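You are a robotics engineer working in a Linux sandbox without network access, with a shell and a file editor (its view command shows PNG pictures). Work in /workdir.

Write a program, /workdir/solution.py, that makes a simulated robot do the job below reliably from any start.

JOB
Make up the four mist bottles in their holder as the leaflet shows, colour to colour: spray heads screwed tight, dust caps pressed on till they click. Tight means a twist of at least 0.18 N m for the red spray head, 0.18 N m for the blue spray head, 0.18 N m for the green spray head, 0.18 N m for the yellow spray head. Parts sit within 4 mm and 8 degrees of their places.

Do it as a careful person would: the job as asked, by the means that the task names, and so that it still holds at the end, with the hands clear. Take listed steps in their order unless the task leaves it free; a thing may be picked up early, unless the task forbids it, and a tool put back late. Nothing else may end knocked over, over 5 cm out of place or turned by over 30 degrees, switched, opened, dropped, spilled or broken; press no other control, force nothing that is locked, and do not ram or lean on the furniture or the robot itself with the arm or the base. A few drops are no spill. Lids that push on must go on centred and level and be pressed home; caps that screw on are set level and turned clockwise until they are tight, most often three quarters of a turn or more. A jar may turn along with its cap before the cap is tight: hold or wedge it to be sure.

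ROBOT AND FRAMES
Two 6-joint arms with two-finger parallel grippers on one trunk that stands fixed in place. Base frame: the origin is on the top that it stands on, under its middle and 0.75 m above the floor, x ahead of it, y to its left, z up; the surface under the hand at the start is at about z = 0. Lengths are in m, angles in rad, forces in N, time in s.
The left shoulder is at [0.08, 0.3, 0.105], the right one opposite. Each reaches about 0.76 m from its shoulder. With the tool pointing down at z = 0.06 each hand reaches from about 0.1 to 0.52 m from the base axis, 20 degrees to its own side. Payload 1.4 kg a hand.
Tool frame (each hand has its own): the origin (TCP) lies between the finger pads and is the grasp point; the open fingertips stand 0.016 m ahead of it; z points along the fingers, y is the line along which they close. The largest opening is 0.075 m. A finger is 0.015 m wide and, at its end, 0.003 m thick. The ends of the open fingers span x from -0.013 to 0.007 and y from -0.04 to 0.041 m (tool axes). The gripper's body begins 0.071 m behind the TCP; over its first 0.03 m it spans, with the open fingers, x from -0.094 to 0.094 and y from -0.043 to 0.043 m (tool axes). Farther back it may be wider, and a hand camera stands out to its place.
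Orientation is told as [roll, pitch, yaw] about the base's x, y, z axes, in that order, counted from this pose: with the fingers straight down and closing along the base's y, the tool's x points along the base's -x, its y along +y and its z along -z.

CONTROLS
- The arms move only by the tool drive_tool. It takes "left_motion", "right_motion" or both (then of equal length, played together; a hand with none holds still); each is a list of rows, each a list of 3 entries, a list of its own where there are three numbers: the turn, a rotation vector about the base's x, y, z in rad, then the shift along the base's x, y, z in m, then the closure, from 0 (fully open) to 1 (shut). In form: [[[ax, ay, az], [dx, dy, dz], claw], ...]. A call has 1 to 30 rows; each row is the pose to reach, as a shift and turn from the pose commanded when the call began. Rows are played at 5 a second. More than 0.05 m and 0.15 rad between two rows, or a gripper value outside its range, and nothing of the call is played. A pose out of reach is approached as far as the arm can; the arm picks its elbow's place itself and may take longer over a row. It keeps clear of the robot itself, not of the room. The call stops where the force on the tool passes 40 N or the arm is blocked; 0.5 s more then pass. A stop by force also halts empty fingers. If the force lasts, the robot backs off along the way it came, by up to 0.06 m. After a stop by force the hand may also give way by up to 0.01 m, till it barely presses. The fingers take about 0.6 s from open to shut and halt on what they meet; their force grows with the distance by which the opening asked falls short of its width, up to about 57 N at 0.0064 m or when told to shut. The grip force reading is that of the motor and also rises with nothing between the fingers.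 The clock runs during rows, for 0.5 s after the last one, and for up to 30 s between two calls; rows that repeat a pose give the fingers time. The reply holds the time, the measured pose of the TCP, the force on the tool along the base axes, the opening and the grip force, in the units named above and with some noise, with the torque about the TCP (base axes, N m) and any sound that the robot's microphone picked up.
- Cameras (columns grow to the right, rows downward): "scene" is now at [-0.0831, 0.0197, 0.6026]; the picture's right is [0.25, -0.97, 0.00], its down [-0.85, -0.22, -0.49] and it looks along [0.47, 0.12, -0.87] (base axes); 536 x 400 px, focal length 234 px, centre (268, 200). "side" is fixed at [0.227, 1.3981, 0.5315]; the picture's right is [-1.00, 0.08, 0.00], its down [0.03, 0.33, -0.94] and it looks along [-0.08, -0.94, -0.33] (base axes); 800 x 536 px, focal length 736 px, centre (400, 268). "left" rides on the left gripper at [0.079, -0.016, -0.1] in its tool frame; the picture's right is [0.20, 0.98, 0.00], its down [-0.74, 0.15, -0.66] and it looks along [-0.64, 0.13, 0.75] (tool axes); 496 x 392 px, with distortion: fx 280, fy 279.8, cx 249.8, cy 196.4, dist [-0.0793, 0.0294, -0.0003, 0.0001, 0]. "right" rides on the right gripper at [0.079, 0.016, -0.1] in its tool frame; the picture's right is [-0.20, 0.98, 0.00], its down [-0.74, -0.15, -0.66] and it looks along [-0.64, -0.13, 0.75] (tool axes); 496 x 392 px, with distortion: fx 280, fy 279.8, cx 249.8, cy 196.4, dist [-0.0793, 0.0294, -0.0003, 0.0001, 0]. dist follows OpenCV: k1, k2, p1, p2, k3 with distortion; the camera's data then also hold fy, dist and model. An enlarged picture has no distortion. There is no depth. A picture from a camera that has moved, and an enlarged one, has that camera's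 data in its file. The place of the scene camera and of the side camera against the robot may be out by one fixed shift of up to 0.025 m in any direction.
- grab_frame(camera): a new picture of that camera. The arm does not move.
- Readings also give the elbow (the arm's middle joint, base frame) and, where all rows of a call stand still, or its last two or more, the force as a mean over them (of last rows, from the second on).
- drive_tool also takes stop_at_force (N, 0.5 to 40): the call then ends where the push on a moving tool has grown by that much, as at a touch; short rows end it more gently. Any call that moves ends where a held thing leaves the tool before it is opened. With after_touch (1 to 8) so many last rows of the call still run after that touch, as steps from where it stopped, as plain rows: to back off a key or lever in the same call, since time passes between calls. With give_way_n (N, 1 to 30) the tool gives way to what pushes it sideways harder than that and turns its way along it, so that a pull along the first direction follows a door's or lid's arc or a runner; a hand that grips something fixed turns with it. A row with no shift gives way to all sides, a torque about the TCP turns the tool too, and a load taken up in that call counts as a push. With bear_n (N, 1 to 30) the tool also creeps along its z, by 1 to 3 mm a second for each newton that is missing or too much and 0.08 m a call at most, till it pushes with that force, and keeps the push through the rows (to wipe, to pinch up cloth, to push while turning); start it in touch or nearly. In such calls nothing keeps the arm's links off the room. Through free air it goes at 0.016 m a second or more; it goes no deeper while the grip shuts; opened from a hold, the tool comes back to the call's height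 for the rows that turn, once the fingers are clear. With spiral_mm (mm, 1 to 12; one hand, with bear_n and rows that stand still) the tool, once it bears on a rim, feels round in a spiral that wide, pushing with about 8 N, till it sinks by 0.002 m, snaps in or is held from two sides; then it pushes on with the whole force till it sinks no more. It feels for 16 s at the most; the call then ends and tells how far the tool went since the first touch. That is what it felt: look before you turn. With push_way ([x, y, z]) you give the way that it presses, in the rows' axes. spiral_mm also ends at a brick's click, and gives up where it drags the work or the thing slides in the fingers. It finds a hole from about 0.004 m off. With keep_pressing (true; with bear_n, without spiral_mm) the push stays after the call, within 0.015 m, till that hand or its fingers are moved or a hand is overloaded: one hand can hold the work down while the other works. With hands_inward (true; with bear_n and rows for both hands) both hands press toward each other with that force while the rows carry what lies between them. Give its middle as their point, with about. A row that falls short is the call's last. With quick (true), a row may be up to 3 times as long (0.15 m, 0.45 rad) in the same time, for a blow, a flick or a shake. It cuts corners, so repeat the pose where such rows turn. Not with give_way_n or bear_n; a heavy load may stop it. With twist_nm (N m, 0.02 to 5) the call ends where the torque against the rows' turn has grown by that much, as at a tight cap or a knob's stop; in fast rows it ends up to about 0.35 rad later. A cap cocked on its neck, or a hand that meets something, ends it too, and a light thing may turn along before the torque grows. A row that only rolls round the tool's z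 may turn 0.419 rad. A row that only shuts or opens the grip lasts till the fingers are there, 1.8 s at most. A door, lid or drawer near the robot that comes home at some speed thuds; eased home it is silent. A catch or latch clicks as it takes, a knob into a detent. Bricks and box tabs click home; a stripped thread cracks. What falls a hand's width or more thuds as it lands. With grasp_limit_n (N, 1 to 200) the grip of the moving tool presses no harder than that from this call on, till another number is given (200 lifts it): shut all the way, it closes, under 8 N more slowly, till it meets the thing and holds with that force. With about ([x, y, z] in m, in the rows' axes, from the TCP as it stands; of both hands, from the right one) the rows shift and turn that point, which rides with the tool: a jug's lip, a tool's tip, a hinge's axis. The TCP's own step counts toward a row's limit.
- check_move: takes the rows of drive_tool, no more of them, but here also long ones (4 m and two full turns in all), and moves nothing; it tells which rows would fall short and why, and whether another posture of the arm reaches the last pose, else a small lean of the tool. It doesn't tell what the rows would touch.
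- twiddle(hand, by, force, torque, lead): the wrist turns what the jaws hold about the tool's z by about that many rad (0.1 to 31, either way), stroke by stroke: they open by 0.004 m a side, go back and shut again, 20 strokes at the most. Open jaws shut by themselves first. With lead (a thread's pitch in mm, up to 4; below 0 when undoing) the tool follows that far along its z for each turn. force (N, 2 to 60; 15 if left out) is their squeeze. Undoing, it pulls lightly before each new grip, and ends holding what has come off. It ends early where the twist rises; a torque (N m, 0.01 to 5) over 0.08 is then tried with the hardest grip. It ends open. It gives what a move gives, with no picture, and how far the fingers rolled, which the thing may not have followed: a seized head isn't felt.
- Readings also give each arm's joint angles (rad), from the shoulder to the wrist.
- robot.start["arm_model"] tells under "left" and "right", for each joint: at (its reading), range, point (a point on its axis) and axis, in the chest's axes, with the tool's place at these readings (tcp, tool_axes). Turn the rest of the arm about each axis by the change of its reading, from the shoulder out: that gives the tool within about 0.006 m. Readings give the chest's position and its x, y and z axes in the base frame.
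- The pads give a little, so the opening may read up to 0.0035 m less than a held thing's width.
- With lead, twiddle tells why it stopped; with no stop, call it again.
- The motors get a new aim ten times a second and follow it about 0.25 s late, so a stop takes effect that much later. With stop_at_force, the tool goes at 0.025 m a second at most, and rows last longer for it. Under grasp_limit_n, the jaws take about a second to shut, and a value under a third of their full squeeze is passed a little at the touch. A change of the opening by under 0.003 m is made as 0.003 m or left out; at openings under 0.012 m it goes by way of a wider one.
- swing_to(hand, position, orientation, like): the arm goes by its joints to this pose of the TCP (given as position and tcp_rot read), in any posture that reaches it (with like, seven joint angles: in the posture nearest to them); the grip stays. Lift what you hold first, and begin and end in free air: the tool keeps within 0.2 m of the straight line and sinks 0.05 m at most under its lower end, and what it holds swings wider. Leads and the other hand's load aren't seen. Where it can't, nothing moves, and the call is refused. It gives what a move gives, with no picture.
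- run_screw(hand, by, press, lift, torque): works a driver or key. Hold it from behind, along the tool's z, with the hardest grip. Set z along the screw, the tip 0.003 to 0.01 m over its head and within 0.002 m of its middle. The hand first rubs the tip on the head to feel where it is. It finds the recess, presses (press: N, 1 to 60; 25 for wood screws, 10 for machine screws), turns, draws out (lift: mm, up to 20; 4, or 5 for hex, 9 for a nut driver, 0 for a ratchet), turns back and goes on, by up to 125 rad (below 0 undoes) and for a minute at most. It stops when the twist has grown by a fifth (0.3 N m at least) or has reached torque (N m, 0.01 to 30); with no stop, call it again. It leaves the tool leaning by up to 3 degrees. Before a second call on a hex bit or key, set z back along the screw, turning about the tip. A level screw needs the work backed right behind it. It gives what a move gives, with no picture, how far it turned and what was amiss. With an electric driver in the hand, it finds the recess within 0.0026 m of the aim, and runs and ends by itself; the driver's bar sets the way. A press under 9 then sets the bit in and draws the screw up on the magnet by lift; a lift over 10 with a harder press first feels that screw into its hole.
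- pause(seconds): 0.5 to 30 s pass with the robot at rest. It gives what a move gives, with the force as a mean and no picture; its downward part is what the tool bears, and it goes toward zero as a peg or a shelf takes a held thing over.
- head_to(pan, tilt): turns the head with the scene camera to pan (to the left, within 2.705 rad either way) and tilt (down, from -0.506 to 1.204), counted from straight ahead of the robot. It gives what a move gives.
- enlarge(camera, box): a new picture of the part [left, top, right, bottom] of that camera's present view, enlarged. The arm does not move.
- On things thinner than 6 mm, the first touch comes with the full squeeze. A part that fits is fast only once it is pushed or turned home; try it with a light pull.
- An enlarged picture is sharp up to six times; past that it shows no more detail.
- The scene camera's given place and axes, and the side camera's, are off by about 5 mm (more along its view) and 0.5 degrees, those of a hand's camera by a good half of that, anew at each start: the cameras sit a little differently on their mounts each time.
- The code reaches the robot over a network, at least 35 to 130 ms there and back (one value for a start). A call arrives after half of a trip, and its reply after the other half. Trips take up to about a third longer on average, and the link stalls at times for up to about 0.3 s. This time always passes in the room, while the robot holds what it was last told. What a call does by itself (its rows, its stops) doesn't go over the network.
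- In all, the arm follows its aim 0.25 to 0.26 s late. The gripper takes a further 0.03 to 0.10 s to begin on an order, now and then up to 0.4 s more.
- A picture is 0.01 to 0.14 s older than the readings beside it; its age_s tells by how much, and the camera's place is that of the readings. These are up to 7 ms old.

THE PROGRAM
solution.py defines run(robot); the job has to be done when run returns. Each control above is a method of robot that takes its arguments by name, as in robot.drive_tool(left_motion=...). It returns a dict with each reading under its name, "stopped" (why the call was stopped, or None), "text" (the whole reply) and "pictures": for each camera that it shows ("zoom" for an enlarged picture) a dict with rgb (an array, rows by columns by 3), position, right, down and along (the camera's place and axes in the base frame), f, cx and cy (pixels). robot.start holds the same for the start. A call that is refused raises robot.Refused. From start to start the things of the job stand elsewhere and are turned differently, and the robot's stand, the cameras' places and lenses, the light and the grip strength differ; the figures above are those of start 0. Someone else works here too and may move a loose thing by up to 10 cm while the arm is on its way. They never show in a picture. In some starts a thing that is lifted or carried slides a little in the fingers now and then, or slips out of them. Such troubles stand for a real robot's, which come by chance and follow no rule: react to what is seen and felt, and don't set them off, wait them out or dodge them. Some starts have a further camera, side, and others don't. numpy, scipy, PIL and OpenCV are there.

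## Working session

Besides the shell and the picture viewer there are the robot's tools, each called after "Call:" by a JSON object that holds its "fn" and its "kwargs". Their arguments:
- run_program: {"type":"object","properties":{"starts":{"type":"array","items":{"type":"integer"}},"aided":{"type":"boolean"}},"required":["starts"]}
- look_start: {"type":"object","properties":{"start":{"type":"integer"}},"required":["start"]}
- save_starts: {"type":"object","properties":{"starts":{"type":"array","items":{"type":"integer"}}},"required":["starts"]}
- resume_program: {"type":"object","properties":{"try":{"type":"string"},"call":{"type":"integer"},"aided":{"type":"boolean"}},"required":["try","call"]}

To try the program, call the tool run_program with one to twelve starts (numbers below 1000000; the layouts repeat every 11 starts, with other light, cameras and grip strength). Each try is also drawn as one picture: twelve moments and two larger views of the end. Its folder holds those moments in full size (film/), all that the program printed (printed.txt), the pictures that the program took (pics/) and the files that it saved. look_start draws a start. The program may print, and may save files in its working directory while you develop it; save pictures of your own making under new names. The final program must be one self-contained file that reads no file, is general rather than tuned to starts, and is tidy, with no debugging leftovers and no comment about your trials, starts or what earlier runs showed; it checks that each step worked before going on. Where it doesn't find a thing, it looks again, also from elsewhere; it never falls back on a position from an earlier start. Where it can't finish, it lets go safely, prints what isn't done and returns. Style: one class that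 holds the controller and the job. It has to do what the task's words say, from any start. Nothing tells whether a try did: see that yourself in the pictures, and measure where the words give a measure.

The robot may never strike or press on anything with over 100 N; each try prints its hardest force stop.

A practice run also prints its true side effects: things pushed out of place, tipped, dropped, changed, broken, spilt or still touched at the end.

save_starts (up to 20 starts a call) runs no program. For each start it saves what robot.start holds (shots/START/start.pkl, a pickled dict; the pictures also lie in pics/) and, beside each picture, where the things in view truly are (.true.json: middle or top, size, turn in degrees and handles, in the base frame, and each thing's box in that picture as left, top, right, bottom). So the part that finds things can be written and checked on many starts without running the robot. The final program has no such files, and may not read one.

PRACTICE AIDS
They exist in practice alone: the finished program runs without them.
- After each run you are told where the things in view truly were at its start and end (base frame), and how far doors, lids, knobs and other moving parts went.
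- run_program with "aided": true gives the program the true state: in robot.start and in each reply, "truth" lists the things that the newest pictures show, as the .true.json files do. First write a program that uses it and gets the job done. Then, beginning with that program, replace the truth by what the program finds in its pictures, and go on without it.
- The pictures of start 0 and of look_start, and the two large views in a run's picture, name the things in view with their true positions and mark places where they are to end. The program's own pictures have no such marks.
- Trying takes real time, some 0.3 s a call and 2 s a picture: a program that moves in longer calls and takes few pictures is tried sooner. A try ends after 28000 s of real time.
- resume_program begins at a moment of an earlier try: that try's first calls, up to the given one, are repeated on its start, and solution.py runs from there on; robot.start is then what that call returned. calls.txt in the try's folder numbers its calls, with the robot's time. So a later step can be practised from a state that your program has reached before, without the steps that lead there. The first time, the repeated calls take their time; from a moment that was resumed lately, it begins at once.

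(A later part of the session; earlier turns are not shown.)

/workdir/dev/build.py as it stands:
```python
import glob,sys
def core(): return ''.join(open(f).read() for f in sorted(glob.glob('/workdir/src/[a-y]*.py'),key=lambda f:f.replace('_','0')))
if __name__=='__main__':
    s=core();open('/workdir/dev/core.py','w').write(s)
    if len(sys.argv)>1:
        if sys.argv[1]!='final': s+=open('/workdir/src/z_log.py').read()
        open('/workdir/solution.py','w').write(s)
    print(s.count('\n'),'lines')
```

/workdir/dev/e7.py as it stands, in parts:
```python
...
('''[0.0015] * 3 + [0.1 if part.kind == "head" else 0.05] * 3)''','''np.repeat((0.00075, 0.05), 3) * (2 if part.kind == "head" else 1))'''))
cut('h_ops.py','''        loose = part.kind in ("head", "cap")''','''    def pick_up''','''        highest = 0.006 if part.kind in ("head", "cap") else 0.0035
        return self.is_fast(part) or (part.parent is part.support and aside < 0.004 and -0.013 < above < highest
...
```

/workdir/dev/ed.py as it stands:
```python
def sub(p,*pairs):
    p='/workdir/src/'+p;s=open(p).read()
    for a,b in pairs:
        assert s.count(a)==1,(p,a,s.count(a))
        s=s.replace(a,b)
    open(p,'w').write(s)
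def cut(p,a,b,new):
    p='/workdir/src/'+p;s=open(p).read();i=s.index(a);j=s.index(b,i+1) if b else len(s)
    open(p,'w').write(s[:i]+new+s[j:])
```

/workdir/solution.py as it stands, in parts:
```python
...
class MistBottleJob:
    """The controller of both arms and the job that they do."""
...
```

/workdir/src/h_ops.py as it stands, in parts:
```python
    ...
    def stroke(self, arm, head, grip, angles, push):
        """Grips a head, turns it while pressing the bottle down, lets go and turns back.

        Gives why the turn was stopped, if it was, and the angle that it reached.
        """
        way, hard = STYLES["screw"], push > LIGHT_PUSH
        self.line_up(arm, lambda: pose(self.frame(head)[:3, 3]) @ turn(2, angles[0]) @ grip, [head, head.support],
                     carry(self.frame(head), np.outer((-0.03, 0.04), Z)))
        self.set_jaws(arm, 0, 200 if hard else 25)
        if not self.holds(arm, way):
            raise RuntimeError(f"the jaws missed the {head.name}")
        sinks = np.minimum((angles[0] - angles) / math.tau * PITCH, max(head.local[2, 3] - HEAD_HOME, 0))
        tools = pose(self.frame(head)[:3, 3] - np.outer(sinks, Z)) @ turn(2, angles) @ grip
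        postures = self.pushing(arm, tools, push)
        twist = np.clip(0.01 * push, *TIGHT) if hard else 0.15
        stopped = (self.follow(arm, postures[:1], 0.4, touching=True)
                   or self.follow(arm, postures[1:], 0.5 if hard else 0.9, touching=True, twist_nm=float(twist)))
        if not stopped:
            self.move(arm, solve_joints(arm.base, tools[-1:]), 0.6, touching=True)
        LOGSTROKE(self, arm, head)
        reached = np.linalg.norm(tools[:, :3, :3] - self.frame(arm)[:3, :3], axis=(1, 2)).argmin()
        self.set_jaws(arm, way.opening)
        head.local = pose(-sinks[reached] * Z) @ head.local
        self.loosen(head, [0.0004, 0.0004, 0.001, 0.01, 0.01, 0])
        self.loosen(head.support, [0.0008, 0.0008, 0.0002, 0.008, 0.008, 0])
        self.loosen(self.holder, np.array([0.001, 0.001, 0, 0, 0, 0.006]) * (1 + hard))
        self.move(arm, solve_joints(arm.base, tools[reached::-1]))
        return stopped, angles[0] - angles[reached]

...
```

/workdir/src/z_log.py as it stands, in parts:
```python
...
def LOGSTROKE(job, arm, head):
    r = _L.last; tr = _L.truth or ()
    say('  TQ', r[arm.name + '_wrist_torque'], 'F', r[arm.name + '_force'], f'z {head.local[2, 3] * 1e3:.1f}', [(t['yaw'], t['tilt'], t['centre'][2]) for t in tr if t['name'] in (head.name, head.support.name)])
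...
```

```bash
cd /workdir/src; cat d_see.py f_move.py
```

```text
    # ------------------------------------------------------------ seeing

    def as_view(self, camera, picture):
        arm = next((arm for arm in self.arms if arm.name == camera), None)
        rgb = picture["rgb"].astype(np.float32) * self.gains[camera].astype(np.float32)
        rough = rgb.mean(2) - cv2.blur(rgb.mean(2), (5, 5))
        view = Record(name=camera, arm=arm, rgb=rgb, f=picture["f"], given=camera_pose(picture), layers={},
                      centre=np.array([picture["cx"], picture["cy"]]) - 0.5,
                      grain=np.array([5, 4, 1.2]) + np.median(abs(rough)))
        view.pose = self.locate_camera(view)[0]
        return view

    def shoot(self, camera, points=None, margin=0.012):
        """A picture of a camera's whole view, or enlarged round some points."""
        lens = self.lenses[camera]
        size = np.array(lens.rgb.shape[1::-1])
        half = middle = size / 2
        if points is not None:
            lens.pose = self.locate_camera(lens)[0]
            around = points[:, None] + margin * np.vstack([lens.pose[:3, :2].T, -lens.pose[:3, :2].T])
            pixels = project(lens, around.reshape(-1, 3)).clip(0, size)
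            half = size * np.clip((np.ptp(pixels, axis=0) / size).max(), 1 / 6, 1) / 2
            middle = np.clip((pixels.min(0) + pixels.max(0)) / 2, half, size - half)
        box = [round(float(edge)) for edge in np.r_[middle - half, middle + half]]
        return self.as_view(camera, self.robot.enlarge(camera=camera, box=box)["pictures"]["zoom"])

    def turn_head(self, pan, tilt):
        self.note(self.robot.head_to(pan=float(pan), tilt=float(np.clip(tilt, 0, 1.2))))
        self.lenses["scene"] = self.shoot("scene")
        return self.lenses["scene"]

    def face(self, points):
        """Turns the head to some points unless they are well in view."""
        lens = self.lenses["scene"]
        if not in_frame(lens, project(lens, points), 50).all():
            sight = points.mean(0) - lens.pose[:3, 3]
            self.turn_head(np.clip(heading(sight), -1.3, 1.3), math.atan2(-sight[2], math.hypot(*sight[:2])))

    def bounds(self, *things):
        return np.vstack([carry(self.frame(thing), thing.form.corners) for thing in things])

    def bodies(self, parked=False):
        """All that is known to stand in the room, the robot too, as (owner, shape, frame)."""
        result = [(thing, thing.form, self.frame(thing)) for thing in self.things if thing.known]
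        if self.leaflet.known:
            result.append((self.leaflet, BACKDROP, self.frame(self.leaflet) @ inverse(EASEL)))
        for arm in self.arms:
            frames = link_frames(arm.base, PARK if parked else self.true_joints(arm))
            result += [(arm, form, frames[link] @ offset) for link, form, offset in arm_shapes(arm.side, arm.gap)]
        return result + [(None, form, frame) for form, frame in FIXTURES]

    def screens(self, view, owner, middle, radius):
        """Planes of the solids, other than the owner's, that may hide a ball from the camera."""
        eye, found = view.pose[:3, 3], [np.zeros((0, FACETS + 2, 4))]
        for other, form, frame in self.bodies():
            centre = frame[:3] @ np.r_[form.middle, 1] - eye
            share = np.clip(centre @ (middle - eye) / np.sum((middle - eye) ** 2), 0, 1)
            near = np.linalg.norm(centre - share * (middle - eye)) < form.radius + radius
            if near and not (owner is not None and other is owner):
                found.append(form.planes @ inverse(frame))
        return np.concatenate(found)

    def measure(self, view, thing):
        """Fits a thing in a view without believing it yet."""
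        camera, located = self.locate_camera(view), self.locate(thing)
        view.pose = camera[0]
        middle = located[0][:3] @ np.r_[thing.form.middle, 1]
        sight = middle - view.pose[:3, 3]
        field = math.atan2(math.hypot(*view.rgb.shape[:2]) / 2, view.f)
        axis = view.pose[:3, :3] @ np.r_[np.array(view.rgb.shape[1::-1]) / 2 - view.centre, view.f]
        if angle_between(sight, axis) > 1.3 * field + math.asin(min(1, thing.form.radius / np.linalg.norm(sight))):
            return None
        rows, doubt = self.relative(located, camera)
        screens = self.screens(view, thing.parent if thing is self.jaws else thing, middle, thing.form.radius)
        result = fit(view, thing.form, thing.colour, located[0], doubt + np.diag(FIT_FLOOR ** 2), screens)
        if result:
            result.rows, result.screens = rows, screens
        return result

    def believe(self, result):
        self.correct(result.rows, result.information, result.evidence)

    def convincing(self, thing, result, stricter=0.0):
        return (result is not None and result.quality > GOOD_FIT[thing.kind] + stricter
                and result.surprise < 25 and result.good.sum() > 12)

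    def is_fast(self, part):
        """Tells whether a part cannot move on its support: it is finished, or a head that has been screwed part way."""
        if part.kind == "head" and part.parent is part.support and part.local[2, 3] < part.seat[2, 3] - 0.002:
            return True
        return part.done and part.kind != "bottle"

    def leeway(self, thing):
        return SLIP if thing.parent in self.arms else 0 * PLAY if self.is_fast(thing) else PLAY if thing.parent else SHOVE

    def see(self, view, wanted=()):
        """Corrects the filter with every known thing that shows, the clear ones first, and gives those things.

        A wanted thing that is not where it should be is sought farther and farther off.
        """
        known = [thing for kind in GOOD_FIT for thing in self.things if thing.known and thing.kind == kind != "leaflet"]
        seen = []

        def sweep(stricter=0.0):
            for each in known:
                self.spot(view, each, seen, stricter)

        sweep(0.2)
        for part in known[::-1]:
            if part.kind in TIPPED and part.parent is part.support and part not in seen and not self.is_fast(part):
                self.check_tipped(view, part, 0.8 if part in wanted else 0.6)
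        sweep()
        for widen, thing in itertools.product((1, 3), sorted(wanted, key=lambda each: each.parent in self.arms)):
            if thing.known and self.spot(view, thing, seen, 0.04 * widen, widen):
                sweep()
        return seen

    def spot(self, view, thing, seen, stricter, widen=0):
        """Adds a thing to those seen if it fits, allowing for some leeway in all that carries it and is not seen."""
        if thing in seen:
            return False
        before, carrier = self.covariance.copy(), thing
        while carrier and carrier not in seen + self.arms:
            self.loosen(carrier, widen * self.leeway(carrier))
            carrier = carrier.parent
        result = self.measure(view, thing)
        if not self.convincing(thing, result, stricter):
            self.covariance = before
            if result and len(result.edges) > 25 and not stricter:
                thing.missed |= not self.convincing(thing, result, -0.12)
            return False
        self.believe(result)
        self.tell_ends(view, thing, result)
        seen.append(thing)
        return True

    def check_tipped(self, view, part, enough):
        """Where a seated part fits poorly and another pose on its seat fits much better, takes that."""
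        result = self.measure(view, part)
        if result is None or len(result.edges) < 25 or result.quality > enough:
            return
        best, kept = max(result.quality + 0.1, 0.75), (part.local, self.covariance.copy(), part.done)
        for tip in TIPPED[part.kind]:
            self.put(part, part.parent, part.seat @ tip, np.repeat((0.00075, 0.05), 3) * (2 if part.kind == "head" else 1))
            result = self.measure(view, part)
            if self.convincing(part, result) and result.good.sum() > 20 and result.quality > best:
                best, kept = result.quality, (part.local, self.covariance.copy(), False)
        part.local, self.covariance, part.done = kept

    def tell_ends(self, view, thing, result):
        """Gathers the evidence on which way round a loose cap or the holder lies."""
        if thing.kind in HINTS and thing.parent in [None] + self.arms and thing.sense < 3:
            thing.sense += HINTS[thing.kind](view, result.frame, result.screens)
            if thing.sense < 0:
                self.flip(thing)

    def doubt(self, thing, reference, height=0.0):
        """The standard error, sideways, of a point on a thing's axis against another thing."""
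        frame, rows = self.locate(thing)
        point = frame @ pose(height * Z), lever(height * frame[:3, 2]) @ rows
        return math.sqrt(np.trace(self.relative(point, self.locate(reference))[1][:2, :2]))

    # ------------------------------------------------------------ finding

    def distance(self, point):
        """From the nearer shoulder."""
        return min(np.linalg.norm(point - arm.base[:3, 3]) for arm in self.arms)

    def adopt(self, view, thing, frame, result):
        """Takes a thing to rest on the table as fitted, starting from that frame."""
        self.put(thing, None, frame, np.full(6, 0.1) if thing is self.leaflet else on_table(0.1, 1))
        result.rows = self.relative(self.locate(thing), self.locate_camera(view))[0]
        self.believe(result)
        thing.sense = 0.0

    def find_large(self, thing, views):
        """Seeks the leaflet, the holder or the rack by its pattern, and makes sure from nearer."""
        guesses = []
        for view in views:
            view.pose = self.locate_camera(view)[0]
            for match, frame in scan(view, PATTERNS[thing.kind], RESTS[thing.kind][0], CELLS[thing.kind]):
                for shift in (-0.048, 0, 0.048) if thing is self.rack else (0,):
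                    self.put(thing, None, frame @ pose(shift * X), on_table(0.008, 0.05))
                    result = self.measure(view, thing)
                    if result and result.good.sum() > 20 and (thing is not self.leaflet or frame[0, 1] > 0.4):
                        guesses.append((match * result.quality, laid_down(thing.kind, result.frame)))
        for _, frame in sorted(guesses, key=lambda guess: -guess[0])[:4]:
            self.put(thing, None, frame, on_table(0.008, 0.03) + (0, 0, 0.002, 0, 0, 0))
            self.face(self.bounds(thing))
            view = self.shoot("scene", self.bounds(thing), 0.03)
            result = self.measure(view, thing)
            if self.convincing(thing, result):
                self.adopt(view, thing, frame, result)
                self.tell_ends(view, thing, result)
                return
        thing.known = False

    def strays(self, view, colour):
        """The patches of a colour that no known part explains and that may be a part on the table."""
        view.pose = self.locate_camera(view)[0]
        for patch in blobs(view, colour, 5):
            explained = np.zeros(len(patch), bool)
            for thing in self.things:
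                if thing.known and thing.colour == colour:
                    border = 2 + 0.004 * view.f / np.linalg.norm(self.frame(thing)[:3, 3] - view.pose[:3, 3])
                    explained |= silhouette(view, thing.form, self.frame(thing), border)[tuple(patch.astype(int).T[::-1])]
            patch, spots = patch[~explained], []
            for height in (0.014, 0.07) if explained.mean() < 0.7 else ():
                spot = on_level(view, patch.mean(0), height)[0]
                scale = view.f / ((spot - view.pose[:3, 3]) @ view.pose[:3, 2])
                if 0.0001 < len(patch) / scale ** 2 < 0.005 and self.distance(spot) < 0.74 and spot[0] > -0.12:
                    spots += [spot] * int(unhidden(view, spot[None] + 0.008 * Z, self.screens(view, None, spot, 0))[0])
            if spots:
                yield patch, np.array(spots)

    def identify(self, view, colour, patch):
        """Tries every loose part of a colour, in every way that it can rest, on a patch."""
        tries, middle = [], on_level(view, patch.mean(0), 0.04)[0]
        for thing in self.things:
            if thing.colour != colour or thing.known and thing.parent is not None:
                continue
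            screens = self.screens(view, thing, middle, 0.12)
            doubt = np.diag(on_table(0.014 if thing.kind == "bottle" else 0.003, 0.17) ** 2 + FIT_FLOOR ** 2)
            doubt[2, 2] += 0.002 ** 2
            for rest, rise in itertools.product(RESTS[thing.kind], (0, -0.024, 0.024)):
                if rise and not (thing.kind == "bottle" and is_upright(rest)):
                    continue
                spot = on_level(view, patch.mean(0), rest[2] @ (0, 0, MIDDLES[thing.kind] + rise, 1))[0] * (1, 1, 0)
                yaws = [0] if is_upright(rest) else np.arange(0, math.pi if thing.kind == "cap" else math.tau, 0.449)
                for frame in pose(spot) @ turn(2, np.array(yaws)) @ rest:
                    result = fit(view, thing.form, colour, frame, doubt, screens)
                    if self.convincing(thing, result):
                        result.screens = screens
                        score = result.quality * coverage(view, thing.kind, colour, result, patch, screens)
                        tries.append((score, thing, frame, result))
        score, thing, frame, result = max(tries, key=lambda each: each[0], default=(0, None, None, None))
        if score > (thing.score + 0.1 if thing and thing.known else 0.5):
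            thing.score = score
            self.adopt(view, thing, frame, result)
            self.tell_ends(view, thing, result)

    def search_tube(self, view, tube):
        """Tries a tube, either way round, on the thin bright lines that show on the open table."""
        view.pose = self.locate_camera(view)[0]
        covered = np.any([silhouette(view, form, frame, 2) for _, form, frame in self.bodies()], axis=0)
        for line in streaks(view, covered):
            close, tries = self.shoot(view.name, line[None, :3, 3], 0.1), []
            for yaw, shift in itertools.product((0, math.pi), (0.015, 0.03, 0.045, 0.06)):
                self.put(tube, None, line @ turn(2, yaw) @ pose(shift * X) @ RESTS["tube"][0], on_table(0.004, 0.04))
                tries.append((self.measure(close, tube), tube.local))
            tries = [(result, frame) for result, frame in tries if self.convincing(tube, result, 0.2)]
            if tries:
                result, frame = max(tries, key=lambda each: each[0].good.sum())
                return self.adopt(close, tube, frame, result)
        tube.known = False
        return None

    def missing(self, colour):
        return [thing for thing in self.things if thing.colour == colour and not thing.known]

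    def search(self, view):
        """Looks closely at the stray patches in a camera's present view while their colour is missing."""
        for tube in self.tubes:
            if not tube.known:
                self.search_tube(view, tube)
        for colour in COLOURS:
            for _, spots in self.strays(view, colour) if self.missing(colour) else ():
                close = self.shoot(view.name, spots, 0.085)
                for patch, _ in self.strays(close, colour):
                    if self.missing(colour) and in_frame(close, patch, 8).all():
                        self.identify(close, colour, patch)
                if not self.missing(colour):
                    break

    # ------------------------------------------------------------ moving

    def follow(self, arm, postures, pace=1.0, touching=False, **stops):
        """Drives through true postures and gives the reason if that was stopped.

        In free air the rows count from where the arm is, in touch from where it was last sent.
        """
        postures = np.array(postures)
        if np.isnan(postures).any():
            raise RuntimeError(f"the {arm.name} arm does not reach")
        aims = postures - self.joint_errors(arm, postures - self.joint_errors(arm, postures))
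        aims = np.vstack([arm.aim if touching else arm.joints, aims])
        aims = np.vstack([joint_line(a, b, 0.02) for a, b in zip(aims, aims[1:])])
        change = np.diff(tool_pose(arm.home, aims), axis=0)
        effort = np.max([np.linalg.norm(change[:, :3, 3], axis=1) / 0.04, abs(np.diff(aims, axis=0)).max(1) / 0.14,
                         np.linalg.norm(change[:, :3, :3], axis=(1, 2)) / math.sqrt(2) / 0.125], axis=0)
        effort = np.r_[0, np.cumsum(effort + 1e-9)] / pace
        marks = np.r_[np.linspace(0, effort[-1], math.ceil(effort[-1]) + 1), effort[-1]]
        aims = np.array([np.interp(marks, effort, column) for column in aims.T]).T
        lags = np.array(list(itertools.accumulate(
            np.diff(aims, axis=0), lambda lag, step: np.clip(lag + 4 * step, -BACKLASH, BACKLASH), initial=arm.lag)))
        for first in range(0, len(aims) - 1, 28):
            start, *poses = tool_pose(arm.home, (aims + lags - lags[0])[first:first + 29])
            rows = [[step[3:].tolist(), step[:3].tolist(), arm.claw] for step in (between(start, end) for end in poses)]
            reply = self.note(self.robot.drive_tool(**{arm.name + "_motion": rows}, **stops))
            arm.aim, arm.lag = (arm.joints, np.zeros(6)) if reply["stopped"] else (aims[-1], lags[-1])
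            if reply["stopped"]:
                return reply["stopped"]
        return None

    def move(self, arm, postures, pace=1.0, touching=False):
        stopped = self.follow(arm, postures, pace, touching)
        if stopped:
            raise RuntimeError(stopped)

    def travel(self, arm, goal, optional=False):
        """Goes round everything to a posture and tells whether there was a way."""
        postures = [] if np.isnan(goal).any() else self.route(arm, goal)
        if not len(postures) and not optional:
            raise RuntimeError(f"the {arm.name} arm finds no clear way")
        for posture in postures:
            self.move(arm, [posture])
            if np.linalg.norm(between(self.frame(arm), tool_pose(arm.base, posture))[:3]) > 0.03:
                raise RuntimeError(f"the {arm.name} arm fell short")
        return len(postures) > 0

    def slide(self, arm, goal, pace=0.5, touching=False):
        """Takes the tool to a pose in a straight line."""
        start = self.frame(arm)
        step = between(start, goal)
        count = math.ceil(max(np.linalg.norm(step[:3]) / 0.012, np.linalg.norm(step[3:]) / 0.1, 1))
        poses = np.array([nudged(start, step * (index + 1) / count) for index in range(count)])
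        self.move(arm, solve_joints(arm.base, poses), pace, touching)

    def settle(self, arm, goal, within=0.0007, rounds=4):
        """Slides to a pose and works off what the soft joints leave, but does not force its way."""
        before = np.zeros(3)
        for round_ in range(rounds):
            shift, spin = between(self.frame(arm), goal).reshape(2, 3)
            if np.linalg.norm(shift) < within and np.linalg.norm(spin) < 0.013 + 10 * within:
                break
            if round_ > 1 and shift @ unit(before) > max(0.005, 0.7 * np.linalg.norm(before)):
                raise RuntimeError(f"the {arm.name} hand is blocked")
            self.slide(arm, goal, 0.4)
            before = shift

    def pushing(self, arm, tools, force):
        """Postures to aim for so that the soft arm presses down at these poses."""
        joints = solve_joints(arm.base, tools)
        return np.array([posture - force * jacobian(frames, frames[6, :3, 3])[2] / STIFFNESS
                         for posture, frames in zip(joints, link_frames(arm.base, joints))])

    def set_jaws(self, arm, gap, force=20):
        if gap == 0 or abs(arm.gap - gap) > 0.002:
            arm.claw = float(np.clip(1 - gap / 0.075, 0, 1))
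            self.note(self.robot.drive_tool(**{arm.name + "_motion": [[[0, 0, 0], [0, 0, 0], arm.claw]]},
                                            grasp_limit_n=force))

    def park(self, arm, swing=0.0):
        posture = PARK + np.r_[swing * arm.side, np.zeros(5)]
        if abs(self.true_joints(arm) - posture).max() > 0.15:
            self.travel(arm, posture)

    def other(self, arm):
        return self.arms[arm is self.arms[0]]

    def reach(self, arm, tool):
        """Takes a hand to a pose, with the other one out of the way."""
        self.park(self.other(arm))
        self.travel(arm, solve_joints(arm.base, tool))
        arm.retreat = tool

    def withdraw(self, arm):
        """Goes straight back to the last pose that was clear of the work."""
        tool, arm.retreat = arm.retreat, None
        if tool is not None:
            self.settle(arm, tool, 0.005, rounds=2)
```

```bash
cd /workdir/src; cat c_est.py z_log.py
```

```text
class MistBottleJob:
    """The controller of both arms and the job that they do."""

    def __init__(self, robot):
        self.robot, self.troubles = robot, (RuntimeError, ValueError, robot.Refused)
        self.errors, self.covariance = np.zeros(0), np.zeros((0, 0))
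        self.scene_slot = self.add_errors([0.015] * 3 + [0.003, 0.003, 0.005] + [0.007] * 3)
        self.gains = {name: white_balance(picture["rgb"]) for name, picture in robot.start["pictures"].items()}
        self.random = np.random.default_rng(1)
        self.snaps, self.desk = 0, None
        self.things, self.arms = [], []
        self.add_arm("left", 1)
        self.add_arm("right", -1)
        self.note(robot.start)
        self.lenses = {name: self.as_view(name, robot.start["pictures"][name]) for name in ("scene", "left", "right")}
        self.leaflet, self.holder, self.rack, self.jaws = map(self.add_thing, ("leaflet", "holder", "rack", "jaws"))
        self.bottles, self.heads, self.caps = ([self.add_thing(kind, colour) for colour in COLOURS]
                                               for kind in ("bottle", "head", "cap"))
        self.tubes = [self.add_thing("tube") for _ in SLOTS]
        self.stacks = list(map(list, zip(self.bottles, self.tubes, self.heads, self.caps)))
        for hole, (bottle, tube, head, cap) in zip(HOLES, self.stacks):
            for part, support in ((bottle, self.holder), (tube, bottle), (head, bottle), (cap, head)):
                part.support, part.seat = support, pose(hole * (part is bottle)) @ SEATS[part.kind]

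    def add_arm(self, name, side):
        """`home` is where the readings put its shoulder, `base` where that is believed to be."""
        home = pose((0.06, 0.3 * side, 0.105))
        arm = Record(name=name, kind="arm", side=side, home=home, base=home, held=None, retreat=None,
                     joints=None, aim=None, lag=np.zeros(6), gap=0.075, claw=0.0,
                     stand=self.add_errors([0.015] * 3 + [0.012, 0.012, 1e-5]),
                     offsets=self.add_errors([0.025, 0.025, 0.03, 0.045, 0.03, 0.045]),
                     sag=self.add_errors([1e-5, 0.002, 0.003, 0.007, 0.007, 0.007]),
                     drift=self.add_errors(DRIFT),
                     mount=self.add_errors([0.002, 0.002, 0.005] + [0.0035] * 3))
        self.errors[arm.sag] = SAG
        self.arms.append(arm)
        for tool in home @ pose(WELL_READ) @ DOWN:
            arm.joints = solve_joints(home, tool)
            frame, rows = self.locate(arm)
            self.observe(rows[:3], (tool - frame)[:3, 3], np.full(3, 0.006))

    def note(self, reply):
        """Takes in the readings of a reply."""
        self.snaps += any(line.startswith("heard") and ("snap" in line or "click" in line)
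                          for line in reply.get("text", "").splitlines())
        for arm in self.arms:
            q = reply[arm.name + "_joint angles"]
            joints = np.array([-arm.side * q[0], q[1], q[3], q[4], arm.side * (math.pi / 2 - q[5]), -arm.side * q[6]])
            tool = pose(reply[arm.name + "_position"], Rotation.from_euler(
                "xyz", reply[arm.name + "_tcp_rot"]).as_matrix()) @ DOWN
            finer = solve_joints(arm.home, tool)
            if abs(finer - joints).max() < 0.003:
                joints = finer
            if abs(joints - arm.joints).max() > 0.004:
                kept = np.exp(-np.linalg.norm(joints - arm.joints) / 1.5)
                self.errors[arm.drift] *= kept
                self.rewrite(arm.drift, kept * self.selector(arm.drift), DRIFT * math.sqrt(1 - kept ** 2))
            arm.joints, arm.gap = joints, reply[arm.name + "_finger_gap"]
        return reply

    # ------------------------------------------------------------ the filter

    def add_errors(self, sigmas):
        start, count = len(self.errors), len(sigmas)
        self.errors = np.r_[self.errors, np.zeros(count)]
        self.covariance = np.pad(self.covariance, (0, count))
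        self.covariance[start:, start:] = np.diag(np.square(sigmas))
        return slice(start, start + count)

    def selector(self, slot):
        return np.eye(slot.stop - slot.start, len(self.errors), slot.start)

    def rewrite(self, slot, rows, sigmas):
        """Makes the errors in a slot a linear mix of all errors, plus fresh noise."""
        cross = rows @ self.covariance
        self.covariance[slot], self.covariance[:, slot] = cross, cross.T
        self.covariance[slot, slot] = cross @ rows.T + np.diag(np.square(sigmas))

    def loosen(self, thing, sigmas):
        """Allows for a move of a thing against its parent; a held one turns about the jaws."""
        spread = lever(thing.local[:3, 3] * (thing.parent in self.arms)) * sigmas
        self.covariance[thing.slot, thing.slot] += spread @ spread.T

    def joint_errors(self, arm, joints):
        torques = weight_torques(link_frames(arm.base, joints))
        return self.errors[arm.offsets] + self.errors[arm.drift] + self.errors[arm.sag] * torques

    def true_joints(self, arm):
        return arm.joints + self.joint_errors(arm, arm.joints)

    def frame(self, node):
        """Where a hand or a thing is believed to be."""
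        if node is None:
            return pose()
        if node.kind == "arm":
            return tool_pose(node.base, self.true_joints(node))
        return self.frame(node.parent) @ node.local

    def locate(self, node):
        """Its frame, and how the filter's errors move that frame."""
        if node is None:
            return pose(), np.zeros((6, len(self.errors)))
        if node.kind == "arm":
            frames = link_frames(node.base, self.true_joints(node))
            rows = (self.selector(node.offsets) + self.selector(node.drift)
                    + weight_torques(frames)[:, None] * self.selector(node.sag))
            return frames[6], (jacobian(frames, frames[6, :3, 3]) @ rows
                               + lever((frames[6] - node.base)[:3, 3]) @ self.selector(node.stand))
        parent, rows = self.locate(node.parent)
        frame = parent @ node.local
        return frame, lever(frame[:3, 3] - parent[:3, 3]) @ rows + twice(parent[:3, :3]) @ self.selector(node.slot)

    def locate_camera(self, view):
        if view.arm is None:
            shift, mount = np.split(self.errors[self.scene_slot], [3])
            own_shift, own_mount = np.split(self.selector(self.scene_slot), [3])
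            frame = pose(shift) @ view.given @ nudged(pose(), mount)
            return frame, np.pad(own_shift, ((0, 3), (0, 0))) + twice(frame[:3, :3]) @ own_mount
        hand, rows = self.locate(view.arm)
        frame = hand @ CAMERA_MOUNTS[view.arm.name] @ nudged(pose(), self.errors[view.arm.mount])
        return frame, lever(frame[:3, 3] - hand[:3, 3]) @ rows + twice(frame[:3, :3]) @ self.selector(view.arm.mount)

    def relative(self, located, reference):
        """How the errors move one located frame against another, and the covariance of that."""
        rows = located[1] - lever(located[0][:3, 3] - reference[0][:3, 3]) @ reference[1]
        return rows, rows @ self.covariance @ rows.T

    def correct(self, rows, information, evidence):
        cross = self.covariance @ rows.T
        gain = cross @ np.linalg.inv(np.eye(len(rows)) + information @ rows @ cross)
        self.errors += gain @ evidence
        self.covariance -= gain @ information @ cross.T
        self.covariance = (self.covariance + self.covariance.T) / 2
        for thing in self.things:
            thing.local = nudged(thing.local, self.errors[thing.slot])
            self.errors[thing.slot] = 0
        for arm in self.arms:
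            arm.base = nudged(arm.home, self.errors[arm.stand])

    def observe(self, rows, misses, sigmas):
        self.correct(rows, np.diag(1 / np.square(sigmas)), misses / np.square(sigmas))

    def add_thing(self, kind, colour=None):
        thing = Record(slot=self.add_errors([0.01] * 6), kind=kind, colour=colour, form=SHAPES[kind],
                       name=" ".join(filter(None, (colour, NAMES[kind]))),
                       known=False, missed=False, parent=None, local=pose(), origin=None, way=None,
                       sense=0.0, score=0.0, done=False, tries=0)
        self.things.append(thing)
        return thing

    def put(self, thing, parent, local, sigmas):
        """Sets a thing's pose on a parent afresh."""
        thing.parent, thing.local, thing.known = parent, local, True
        self.rewrite(thing.slot, 0 * self.selector(thing.slot), sigmas)

    def hand_over(self, thing, parent):
        """Lets a thing ride on another parent from where it now is."""
        located, base = self.locate(thing), self.locate(parent)
        thing.parent, thing.local = parent, inverse(base[0]) @ located[0]
        self.rewrite(thing.slot, twice(base[0][:3, :3].T) @ self.relative(located, base)[0], np.zeros(6))

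    def flip(self, thing):
        """Turns a thing that looks alike either way end for end."""
        flipped = thing.local @ FLIPS[thing.kind]
        self.rewrite(thing.slot, lever(flipped[:3, 3] - thing.local[:3, 3]) @ self.selector(thing.slot), np.zeros(6))
        thing.local, thing.sense = flipped, -thing.sense



# ================================================================ DEV LOGGING
import os, time, pickle, traceback, json
import ctypes
    for _n in ('openblas_set_num_threads', 'openblas_set_num_threads64_', 'scipy_openblas_set_num_threads64_', 'scipy_openblas_set_num_threads'):
        try: getattr(ctypes.CDLL(_p), _n)(1)
        except Exception: pass
cv2.setNumThreads(1)
np.set_printoptions(precision=1, suppress=True, linewidth=200)
_L = Record(f=open('log.txt', 'w'), depth=0, n=0, t=0.0, fits=[], truth=None, robot=None)
os.makedirs('ov', exist_ok=True); os.makedirs('ck', exist_ok=True)
def say(*a): print(f'[{getattr(_L.robot, "_n", 0)} {_L.t:.0f}s]', ' ' * _L.depth, *a, file=_L.f, flush=True)
def _short(a):
    if isinstance(a, Record): return getattr(a, 'name', '?')
    if isinstance(a, (list, tuple)) and a and isinstance(a[0], Record): return '[' + ','.join(map(_short, a)) + ']'
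    if isinstance(a, np.ndarray): return str(a[:3, 3] * 1e3) if a.shape == (4, 4) else str(np.round(a, 2).tolist()) if a.size <= 6 else '.'
    if isinstance(a, float): return f'{a:.4g}'
    return str(a)[:60] if isinstance(a, (str, int, bool, type(None))) else '.'
def _wrap(name, after=None):
    if not hasattr(MistBottleJob, name): return
    f = getattr(MistBottleJob, name)
    def g(self, *a, **k):
        say(name, *map(_short, a)); _L.depth += 1; t0 = time.process_time()
        try: r = f(self, *a, **k)
        except Exception as e:
            say('!!', name, repr(e)[:200]); raise
        finally: _L.depth -= 1
        if after: after(self, r, time.process_time() - t0, *a)
        return r
    setattr(MistBottleJob, name, g)
_LEN = {'bottle': .135, 'tube': .132, 'head': .044, 'cap': .030, 'holder': .039}
def _err(job, thing, truth):
    best = None
    for t in truth or ():
        if t['name'] == thing.name and thing.kind in _LEN:
            F = job.frame(thing); T = turn(2, math.radians(t['yaw'])) @ turn(0, math.radians(t['tilt']))
            d = (F[:3, 3] + F[:3, 2] * _LEN[thing.kind] / 2 - t['centre']) * 1e3; k = 0 if thing.kind == 'holder' else 2
            if best is None or np.linalg.norm(d) < best[0]: best = np.linalg.norm(d), f' E{d} {math.degrees(angle_between(F[:3, k], T[:3, k])):.0f}d'
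    return best[1] if best else ''
def _tag(t): return (t.colour or ' ')[0].strip() + t.kind[:2]
_note = MistBottleJob.note
def note(self, reply):
    _L.t = reply['time_s']; _L.robot = self.robot
    for l in reply.get('text', '').split('\n'):
        if l.startswith(('heard', 'stopped')) or 'reach' in l or 'short' in l: say('  >>', l[:170])
    self_ = _note(self, reply); _L.last = reply
    return self_
MistBottleJob.note = note
_measure = MistBottleJob.measure
def measure(self, view, thing):
    r = _measure(self, view, thing)
    if r: _L.fits.append((thing, r, project(view, carry(r.frame, r.edges[:, :3])), sum(f[0] is thing for f in _L.fits)))
    return r
MistBottleJob.measure = measure
def _flush():
    v = getattr(_L, 'view', None)
    if v is None: return
    im = np.clip(v.rgb, 0, 255).astype(np.uint8).copy()
    for thing, r, px, x in _L.fits[-40:]:
        for p, g in zip(px, r.good): cv2.circle(im, (int(p[0] * 4), int(p[1] * 4)), 3, (0, 255, 0) if g > .5 else (255, 0, 255), -1, cv2.LINE_AA, 2)
        p = px.mean(0); cv2.putText(im, f'{_tag(thing)}{r.quality:.2f}', (int(p[0]) + 8, int(p[1]) + 10 * int(x)), 0, .38, (0, 255, 255), 1)
    cv2.putText(im, f'{v.id} {v.name}', (4, 14), 0, .5, (255, 0, 0), 1)
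    cv2.imwrite(f'ov/{v.id:04d}.jpg', im[..., ::-1]); _L.fits = []; _L.view = None
_shoot = MistBottleJob.shoot
def shoot(self, *a, **k):
    _flush(); v = _shoot(self, *a, **k); v.id = getattr(self.robot, '_n', 0); _L.view = v
    return v
MistBottleJob.shoot = shoot
def state(job): return {k: v for k, v in job.__dict__.items() if k not in ('robot', 'troubles')}
def dump(job, name, **more):
    for v in job.lenses.values(): v.layers = {}
    st = state(job); st['lenses'] = {k: Record(**dict(v.__dict__, rgb=v.rgb.shape)) for k, v in job.lenses.items()}
    forms = [t.form for t in job.things]
    for t in job.things: t.form = None
    for t in job.things: t.usual = getattr(t, 'way', None) is STYLES.get(t.kind)
    pickle.dump(dict(st, **more), open(f'ck/{name}.pkl', 'wb'))
    for t, f in zip(job.things, forms): t.form = f
def restore(robot, path):
    job = MistBottleJob.__new__(MistBottleJob); job.__dict__.update(pickle.load(open(path, 'rb'))); job.robot = robot
    for t in job.things:
        t.form = SHAPES[t.kind]
        if getattr(t, 'usual', True): t.way = STYLES.get(t.kind)
    job.stacks = list(map(list, job.stacks)); job.troubles = (RuntimeError, ValueError, robot.Refused)
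    if not hasattr(job, 'desk'): job.desk = np.array([[1., 0, -1]])
    for a in job.arms: a.__dict__.setdefault('lag', np.zeros(6))
    for t in job.things: t.__dict__.setdefault('missed', False)
    for v in job.lenses.values(): v.rgb = np.zeros(v.rgb, np.float32)
    return job
_see = MistBottleJob.see
def see(self, view, wanted=(), *a, **k):
    n = len(_L.fits); t0 = time.process_time()
    dump(self, 'last', view=Record(**dict(view.__dict__, layers={}, rgb=view.rgb.astype(np.float16))))
    seen = _see(self, view, wanted, *a, **k); out = []
    _L.fits[n:] = list({id(f[0]): f[:3] + (0,) for f in _L.fits[n:]}.values())
    for thing, r, _, x in _L.fits[n:]:
        out.append(f'{"" if thing in seen else "~"}{_tag(thing)}{"+" * min(x, 2)}:{r.quality:.2f}/{r.surprise:.0f}')
    miss = [t for t in wanted if t not in seen]
    if miss: os.rename('ck/last.pkl', f'ck/miss{view.id}.pkl')
    say(f'see#{view.id}', view.name, f'f{view.f:.0f} {time.process_time() - t0:.1f}s', *out, '|', *[_tag(t) + _err(self, t, _L.truth) for t in wanted], 'MISS' * bool(miss))
    return seen
MistBottleJob.see = see
def LOGSTROKE(job, arm, head):
    r = _L.last; tr = _L.truth or ()
    say('  TQ', r[arm.name + '_wrist_torque'], 'F', r[arm.name + '_force'], f'z {head.local[2, 3] * 1e3:.1f}', [(t['yaw'], t['tilt'], t['centre'][2]) for t in tr if t['name'] in (head.name, head.support.name)])
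def report(job):
    truth = None
    if _L.truth is not None:
        truth = _L.all
    for t in job.things:
        if t.kind != 'jaws': say('  *', t.name, (f'{job.frame(t)[:3, 3] * 1e3} sense {t.sense:.1f} on {_short(t.parent)}' + _err(job, t, truth)) if t.known else 'UNKNOWN')
    for a in job.arms: say('  *', a.name, 'off', job.errors[a.offsets] * 1e3, 'sag', job.errors[a.sag] * 1e3, 'mount', job.errors[a.mount] * 1e3, 'stand', job.errors[a.stand] * 1e3)
    say('  * scene', job.errors[job.scene_slot] * 1e3)
def _adopted(self, r, dt, view, thing, frame, result):
    _L.fits.append((thing, result, project(view, carry(result.frame, result.edges[:, :3])), 0))
    say('  adopted', f'#{view.id} q{result.quality:.2f}', _short(self.frame(thing)), _err(self, thing, _L.truth))
def _settled(self, r, dt, arm, goal, *a):
    d = between(self.frame(arm), goal); say('  left', d[:3] * 1e3, np.degrees(d[3:]), 'F', _L.last[arm.name + '_force'])
def _jaws(self, r, dt, arm, *a): say('  gap', arm.gap, _L.last[arm.name + '_finger_force'])
def _result(self, r, dt, *a): say('  ->', *(map(_short, r) if isinstance(r, tuple) else [_short(r)]), f'cpu {dt:.1f}')
_wrap('adopt', _adopted); _wrap('settle', _settled); _wrap('set_jaws', _jaws)
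_route = MistBottleJob.route
def route(self, arm, goal):
    t0 = time.process_time(); r = _route(self, arm, goal); say('route', arm.name, _short(goal), len(r), f'legs cpu {time.process_time() - t0:.1f}'); return r
MistBottleJob.route = route
_wrap('plan_relay', lambda s, r, dt, *a: say('  ->', f'{r.merit:.2f}', _short(r.frame), f'cpu {dt:.1f}'))
_wrap('plan_strokes', lambda s, r, dt, *a: say('  ->', r[0].name, f'lean {math.degrees(math.acos(-r[1][2, 2])):.0f} arc {len(r[2]) * 10 - 10} cpu {dt:.1f}'))
for _n in 'plan_pick plan_place plan_press doubt stroke misfit'.split(): _wrap(_n, _result)
for _n in ('hunt calibrate find_large flip pick_up put_down find recover screw press attend take_view deliver lay_aside release lose '
           'twist search_tube turn_head line_up let_go find_moved make_out_ends inspect').split(): _wrap(_n)
_attend = MistBottleJob.attend
def attend(self, part):
    dump(self, f't{getattr(self.robot, "_n", 0)}')
    return _attend(self, part)
MistBottleJob.attend = attend
_recover = MistBottleJob.recover
def recover(self):
    _L.fails = getattr(_L, 'fails', 0) + 1
    if _L.fails > DEV.get('maxfail', 99): raise OSError('enough')
    return _recover(self)
MistBottleJob.recover = recover
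_tipped = MistBottleJob.check_tipped
def check_tipped(self, view, part, *a):
    n = len(_L.fits); l = part.local; _tipped(self, view, part, *a); q = [f[1].quality for f in _L.fits[n:]]; del _L.fits[n:]
    if part.local is not l: say('TIPPED', part.name, f'{q[0]:.2f}->{max(q):.2f}', f'{math.degrees(angle_between(part.local[:3, 2], Z)):.0f}')
MistBottleJob.check_tipped = check_tipped
_tell = MistBottleJob.tell_ends
def tell_ends(self, view, thing, result):
    if thing.kind == 'cap' and _L.truth and thing.parent is None:
        e = _err(self, thing, _L.truth)
        if e and view.f / np.linalg.norm(result.frame[:3, 3] - view.pose[:3, 3]) > 700:
            with open('caps.pkl', 'ab') as f:
                px = project(view, carry(result.frame, thing.form.corners)); lo = px.min(0).astype(int).clip(0); hi = px.max(0).astype(int)
                pickle.dump(dict(rgb=view.rgb[lo[1]:hi[1], lo[0]:hi[0]].astype(np.float16), f=view.f, centre=view.centre - lo, pose=view.pose, frame=result.frame, screens=result.screens.astype(np.float32), wrong=int(e.split()[-1][:-1]) > 90, colour=thing.colour, name=view.name), f)
    return _tell(self, view, thing, result)
MistBottleJob.tell_ends = tell_ends
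class _Robot:
    def __init__(s, r): s.r = r
    def __getattr__(s, k):
        v = getattr(s.r, k)
        if k == 'drive_tool':
            def d(**kw):
                r = v(**kw); keep = lambda x: {a: b for a, b in x.items() if a.startswith(('left_', 'right_', 'stopped', 'time'))}
                with open('drive.pkl', 'ab') as f: pickle.dump((getattr(s.r, '_n', 0), kw, keep(getattr(_L, 'last', {})), keep(r)), f)
                return r
            return d
        if k != 'enlarge': return v
        def f(**kw):
            r = v(**kw); _L.truth = r.get('truth'); _L.all = getattr(_L, 'all', []); names = {t['name'] for t in _L.truth or ()}
            _L.all = [t for t in _L.all if t['name'] not in names] + list(_L.truth or ())
            return r
        return f
DEV = json.load(open('/workdir/dev/opts.json'))
def run(robot):
    robot = _Robot(robot); t0 = time.time()
    try:
        if 'pictures' in robot.start and 'left' in (robot.start['pictures'] or {}): job = MistBottleJob(robot)
        else: job = restore(robot, DEV['resume']); job.note(robot.start) if 'time_s' in robot.start else None
        exec(open(DEV['do']).read() if DEV['do'].endswith('.py') else DEV['do'], dict(globals(), job=job, robot=robot))
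    except Exception:
        say(traceback.format_exc()); print(traceback.format_exc()[-100:])
    _flush(); report(job); dump(job, 'end'); say('real', time.time() - t0, 'cpu', time.process_time())
```

```bash
cd /workdir/dev; export PYTHONPATH=$PYTHONPATH:/workdir/dev:/workdir; python build.py dev; cat opts.json; python -c "import ast;ast.parse(open('/workdir/solution.py').read())"
```

```text
2303 lines
{"do":"job.run()","maxfail":12}
```

```bash
cd /workdir/dev; export PYTHONPATH=$PYTHONPATH:/workdir/dev:/workdir; nproc; free -g | head -2; python - <<'E'
from ed import *
sub('h_ops.py',("        LOGSTROKE(self, arm, head)\n",""))
sub('z_log.py',("_route = MistBottleJob.route\n","""_sj = MistBottleJob.set_jaws
def set_jaws(self, arm, gap, *a, **k):
    import sys
    fr = sys._getframe(1)
    if fr.f_code.co_name == 'stroke' and gap: LOGSTROKE(self, arm, fr.f_locals['head'])
    return _sj(self, arm, gap, *a, **k)
MistBottleJob.set_jaws = set_jaws
_route = MistBottleJob.route
"""))
E
python build.py dev; grep -n LOGSTROKE ../solution.py; cat ev.py
```

```text
2
               total        used        free      shared  buff/cache   available
Mem:               3           0           2           0           0           3
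2309 lines
2223:def LOGSTROKE(job, arm, head):
2246:    if fr.f_code.co_name == 'stroke' and gap: LOGSTROKE(self, arm, fr.f_locals['head'])
import sys,glob,re,itertools
for d in sorted(glob.glob(f'/workdir/runs/{sys.argv[1]}*')):
    try: L=open(d+'/log.txt',errors='ignore').read().split('\n')
    except: continue
    ev=[]
    for l in L:
        m=re.match(r'\[(\d+) \d+s\]\s+(.*)',l)
        if not m: continue
        n,t=m.groups();t=re.sub(r'(red|blue|green|yellow) (?:mist |spray |dust )?(\w\w)\w+',lambda x:x[1][0]+x[2],t)
        if t.startswith('!! attend'): ev.append((n,re.sub(r'.*?Error\(.|.*Refused\(.|.\)$| ?the | where it should be|stopped in row \d+','',t)[:60]))
        elif t.startswith('>>') and 'heard' not in t and 'twist' not in t and 'torque' not in t: ev.append((n,'REACH' if 'reach' in t else 'F40' if '40 N' in t else 'BLK' if 'blocked' in t else re.sub(r'>> stopped in row \d+ \(\w+ hand\): ','',t)[:50]))
        elif t.startswith('>> heard') and not re.search('snap|click',t): ev.append((n,t[3:40]))
        elif t.startswith(('find ','find_moved')): ev.append((n,t))
        elif 'Traceback' in t: ev.append((n,'TRACEBACK'))
    out=[]
    for k,g in itertools.groupby(ev,lambda e:e[1]):
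        g=list(g);out.append(f'{g[0][0]} {k}'+(f' x{len(g)}' if len(g)>1 else ''))
    try: p=open(d+'/printed.txt').read().strip().split('\n')[-1][:60]
    except: p=''
    print(d.split('/')[-1],'OK' if p.startswith('All') else p,'|',' | '.join(out)[:700])
```

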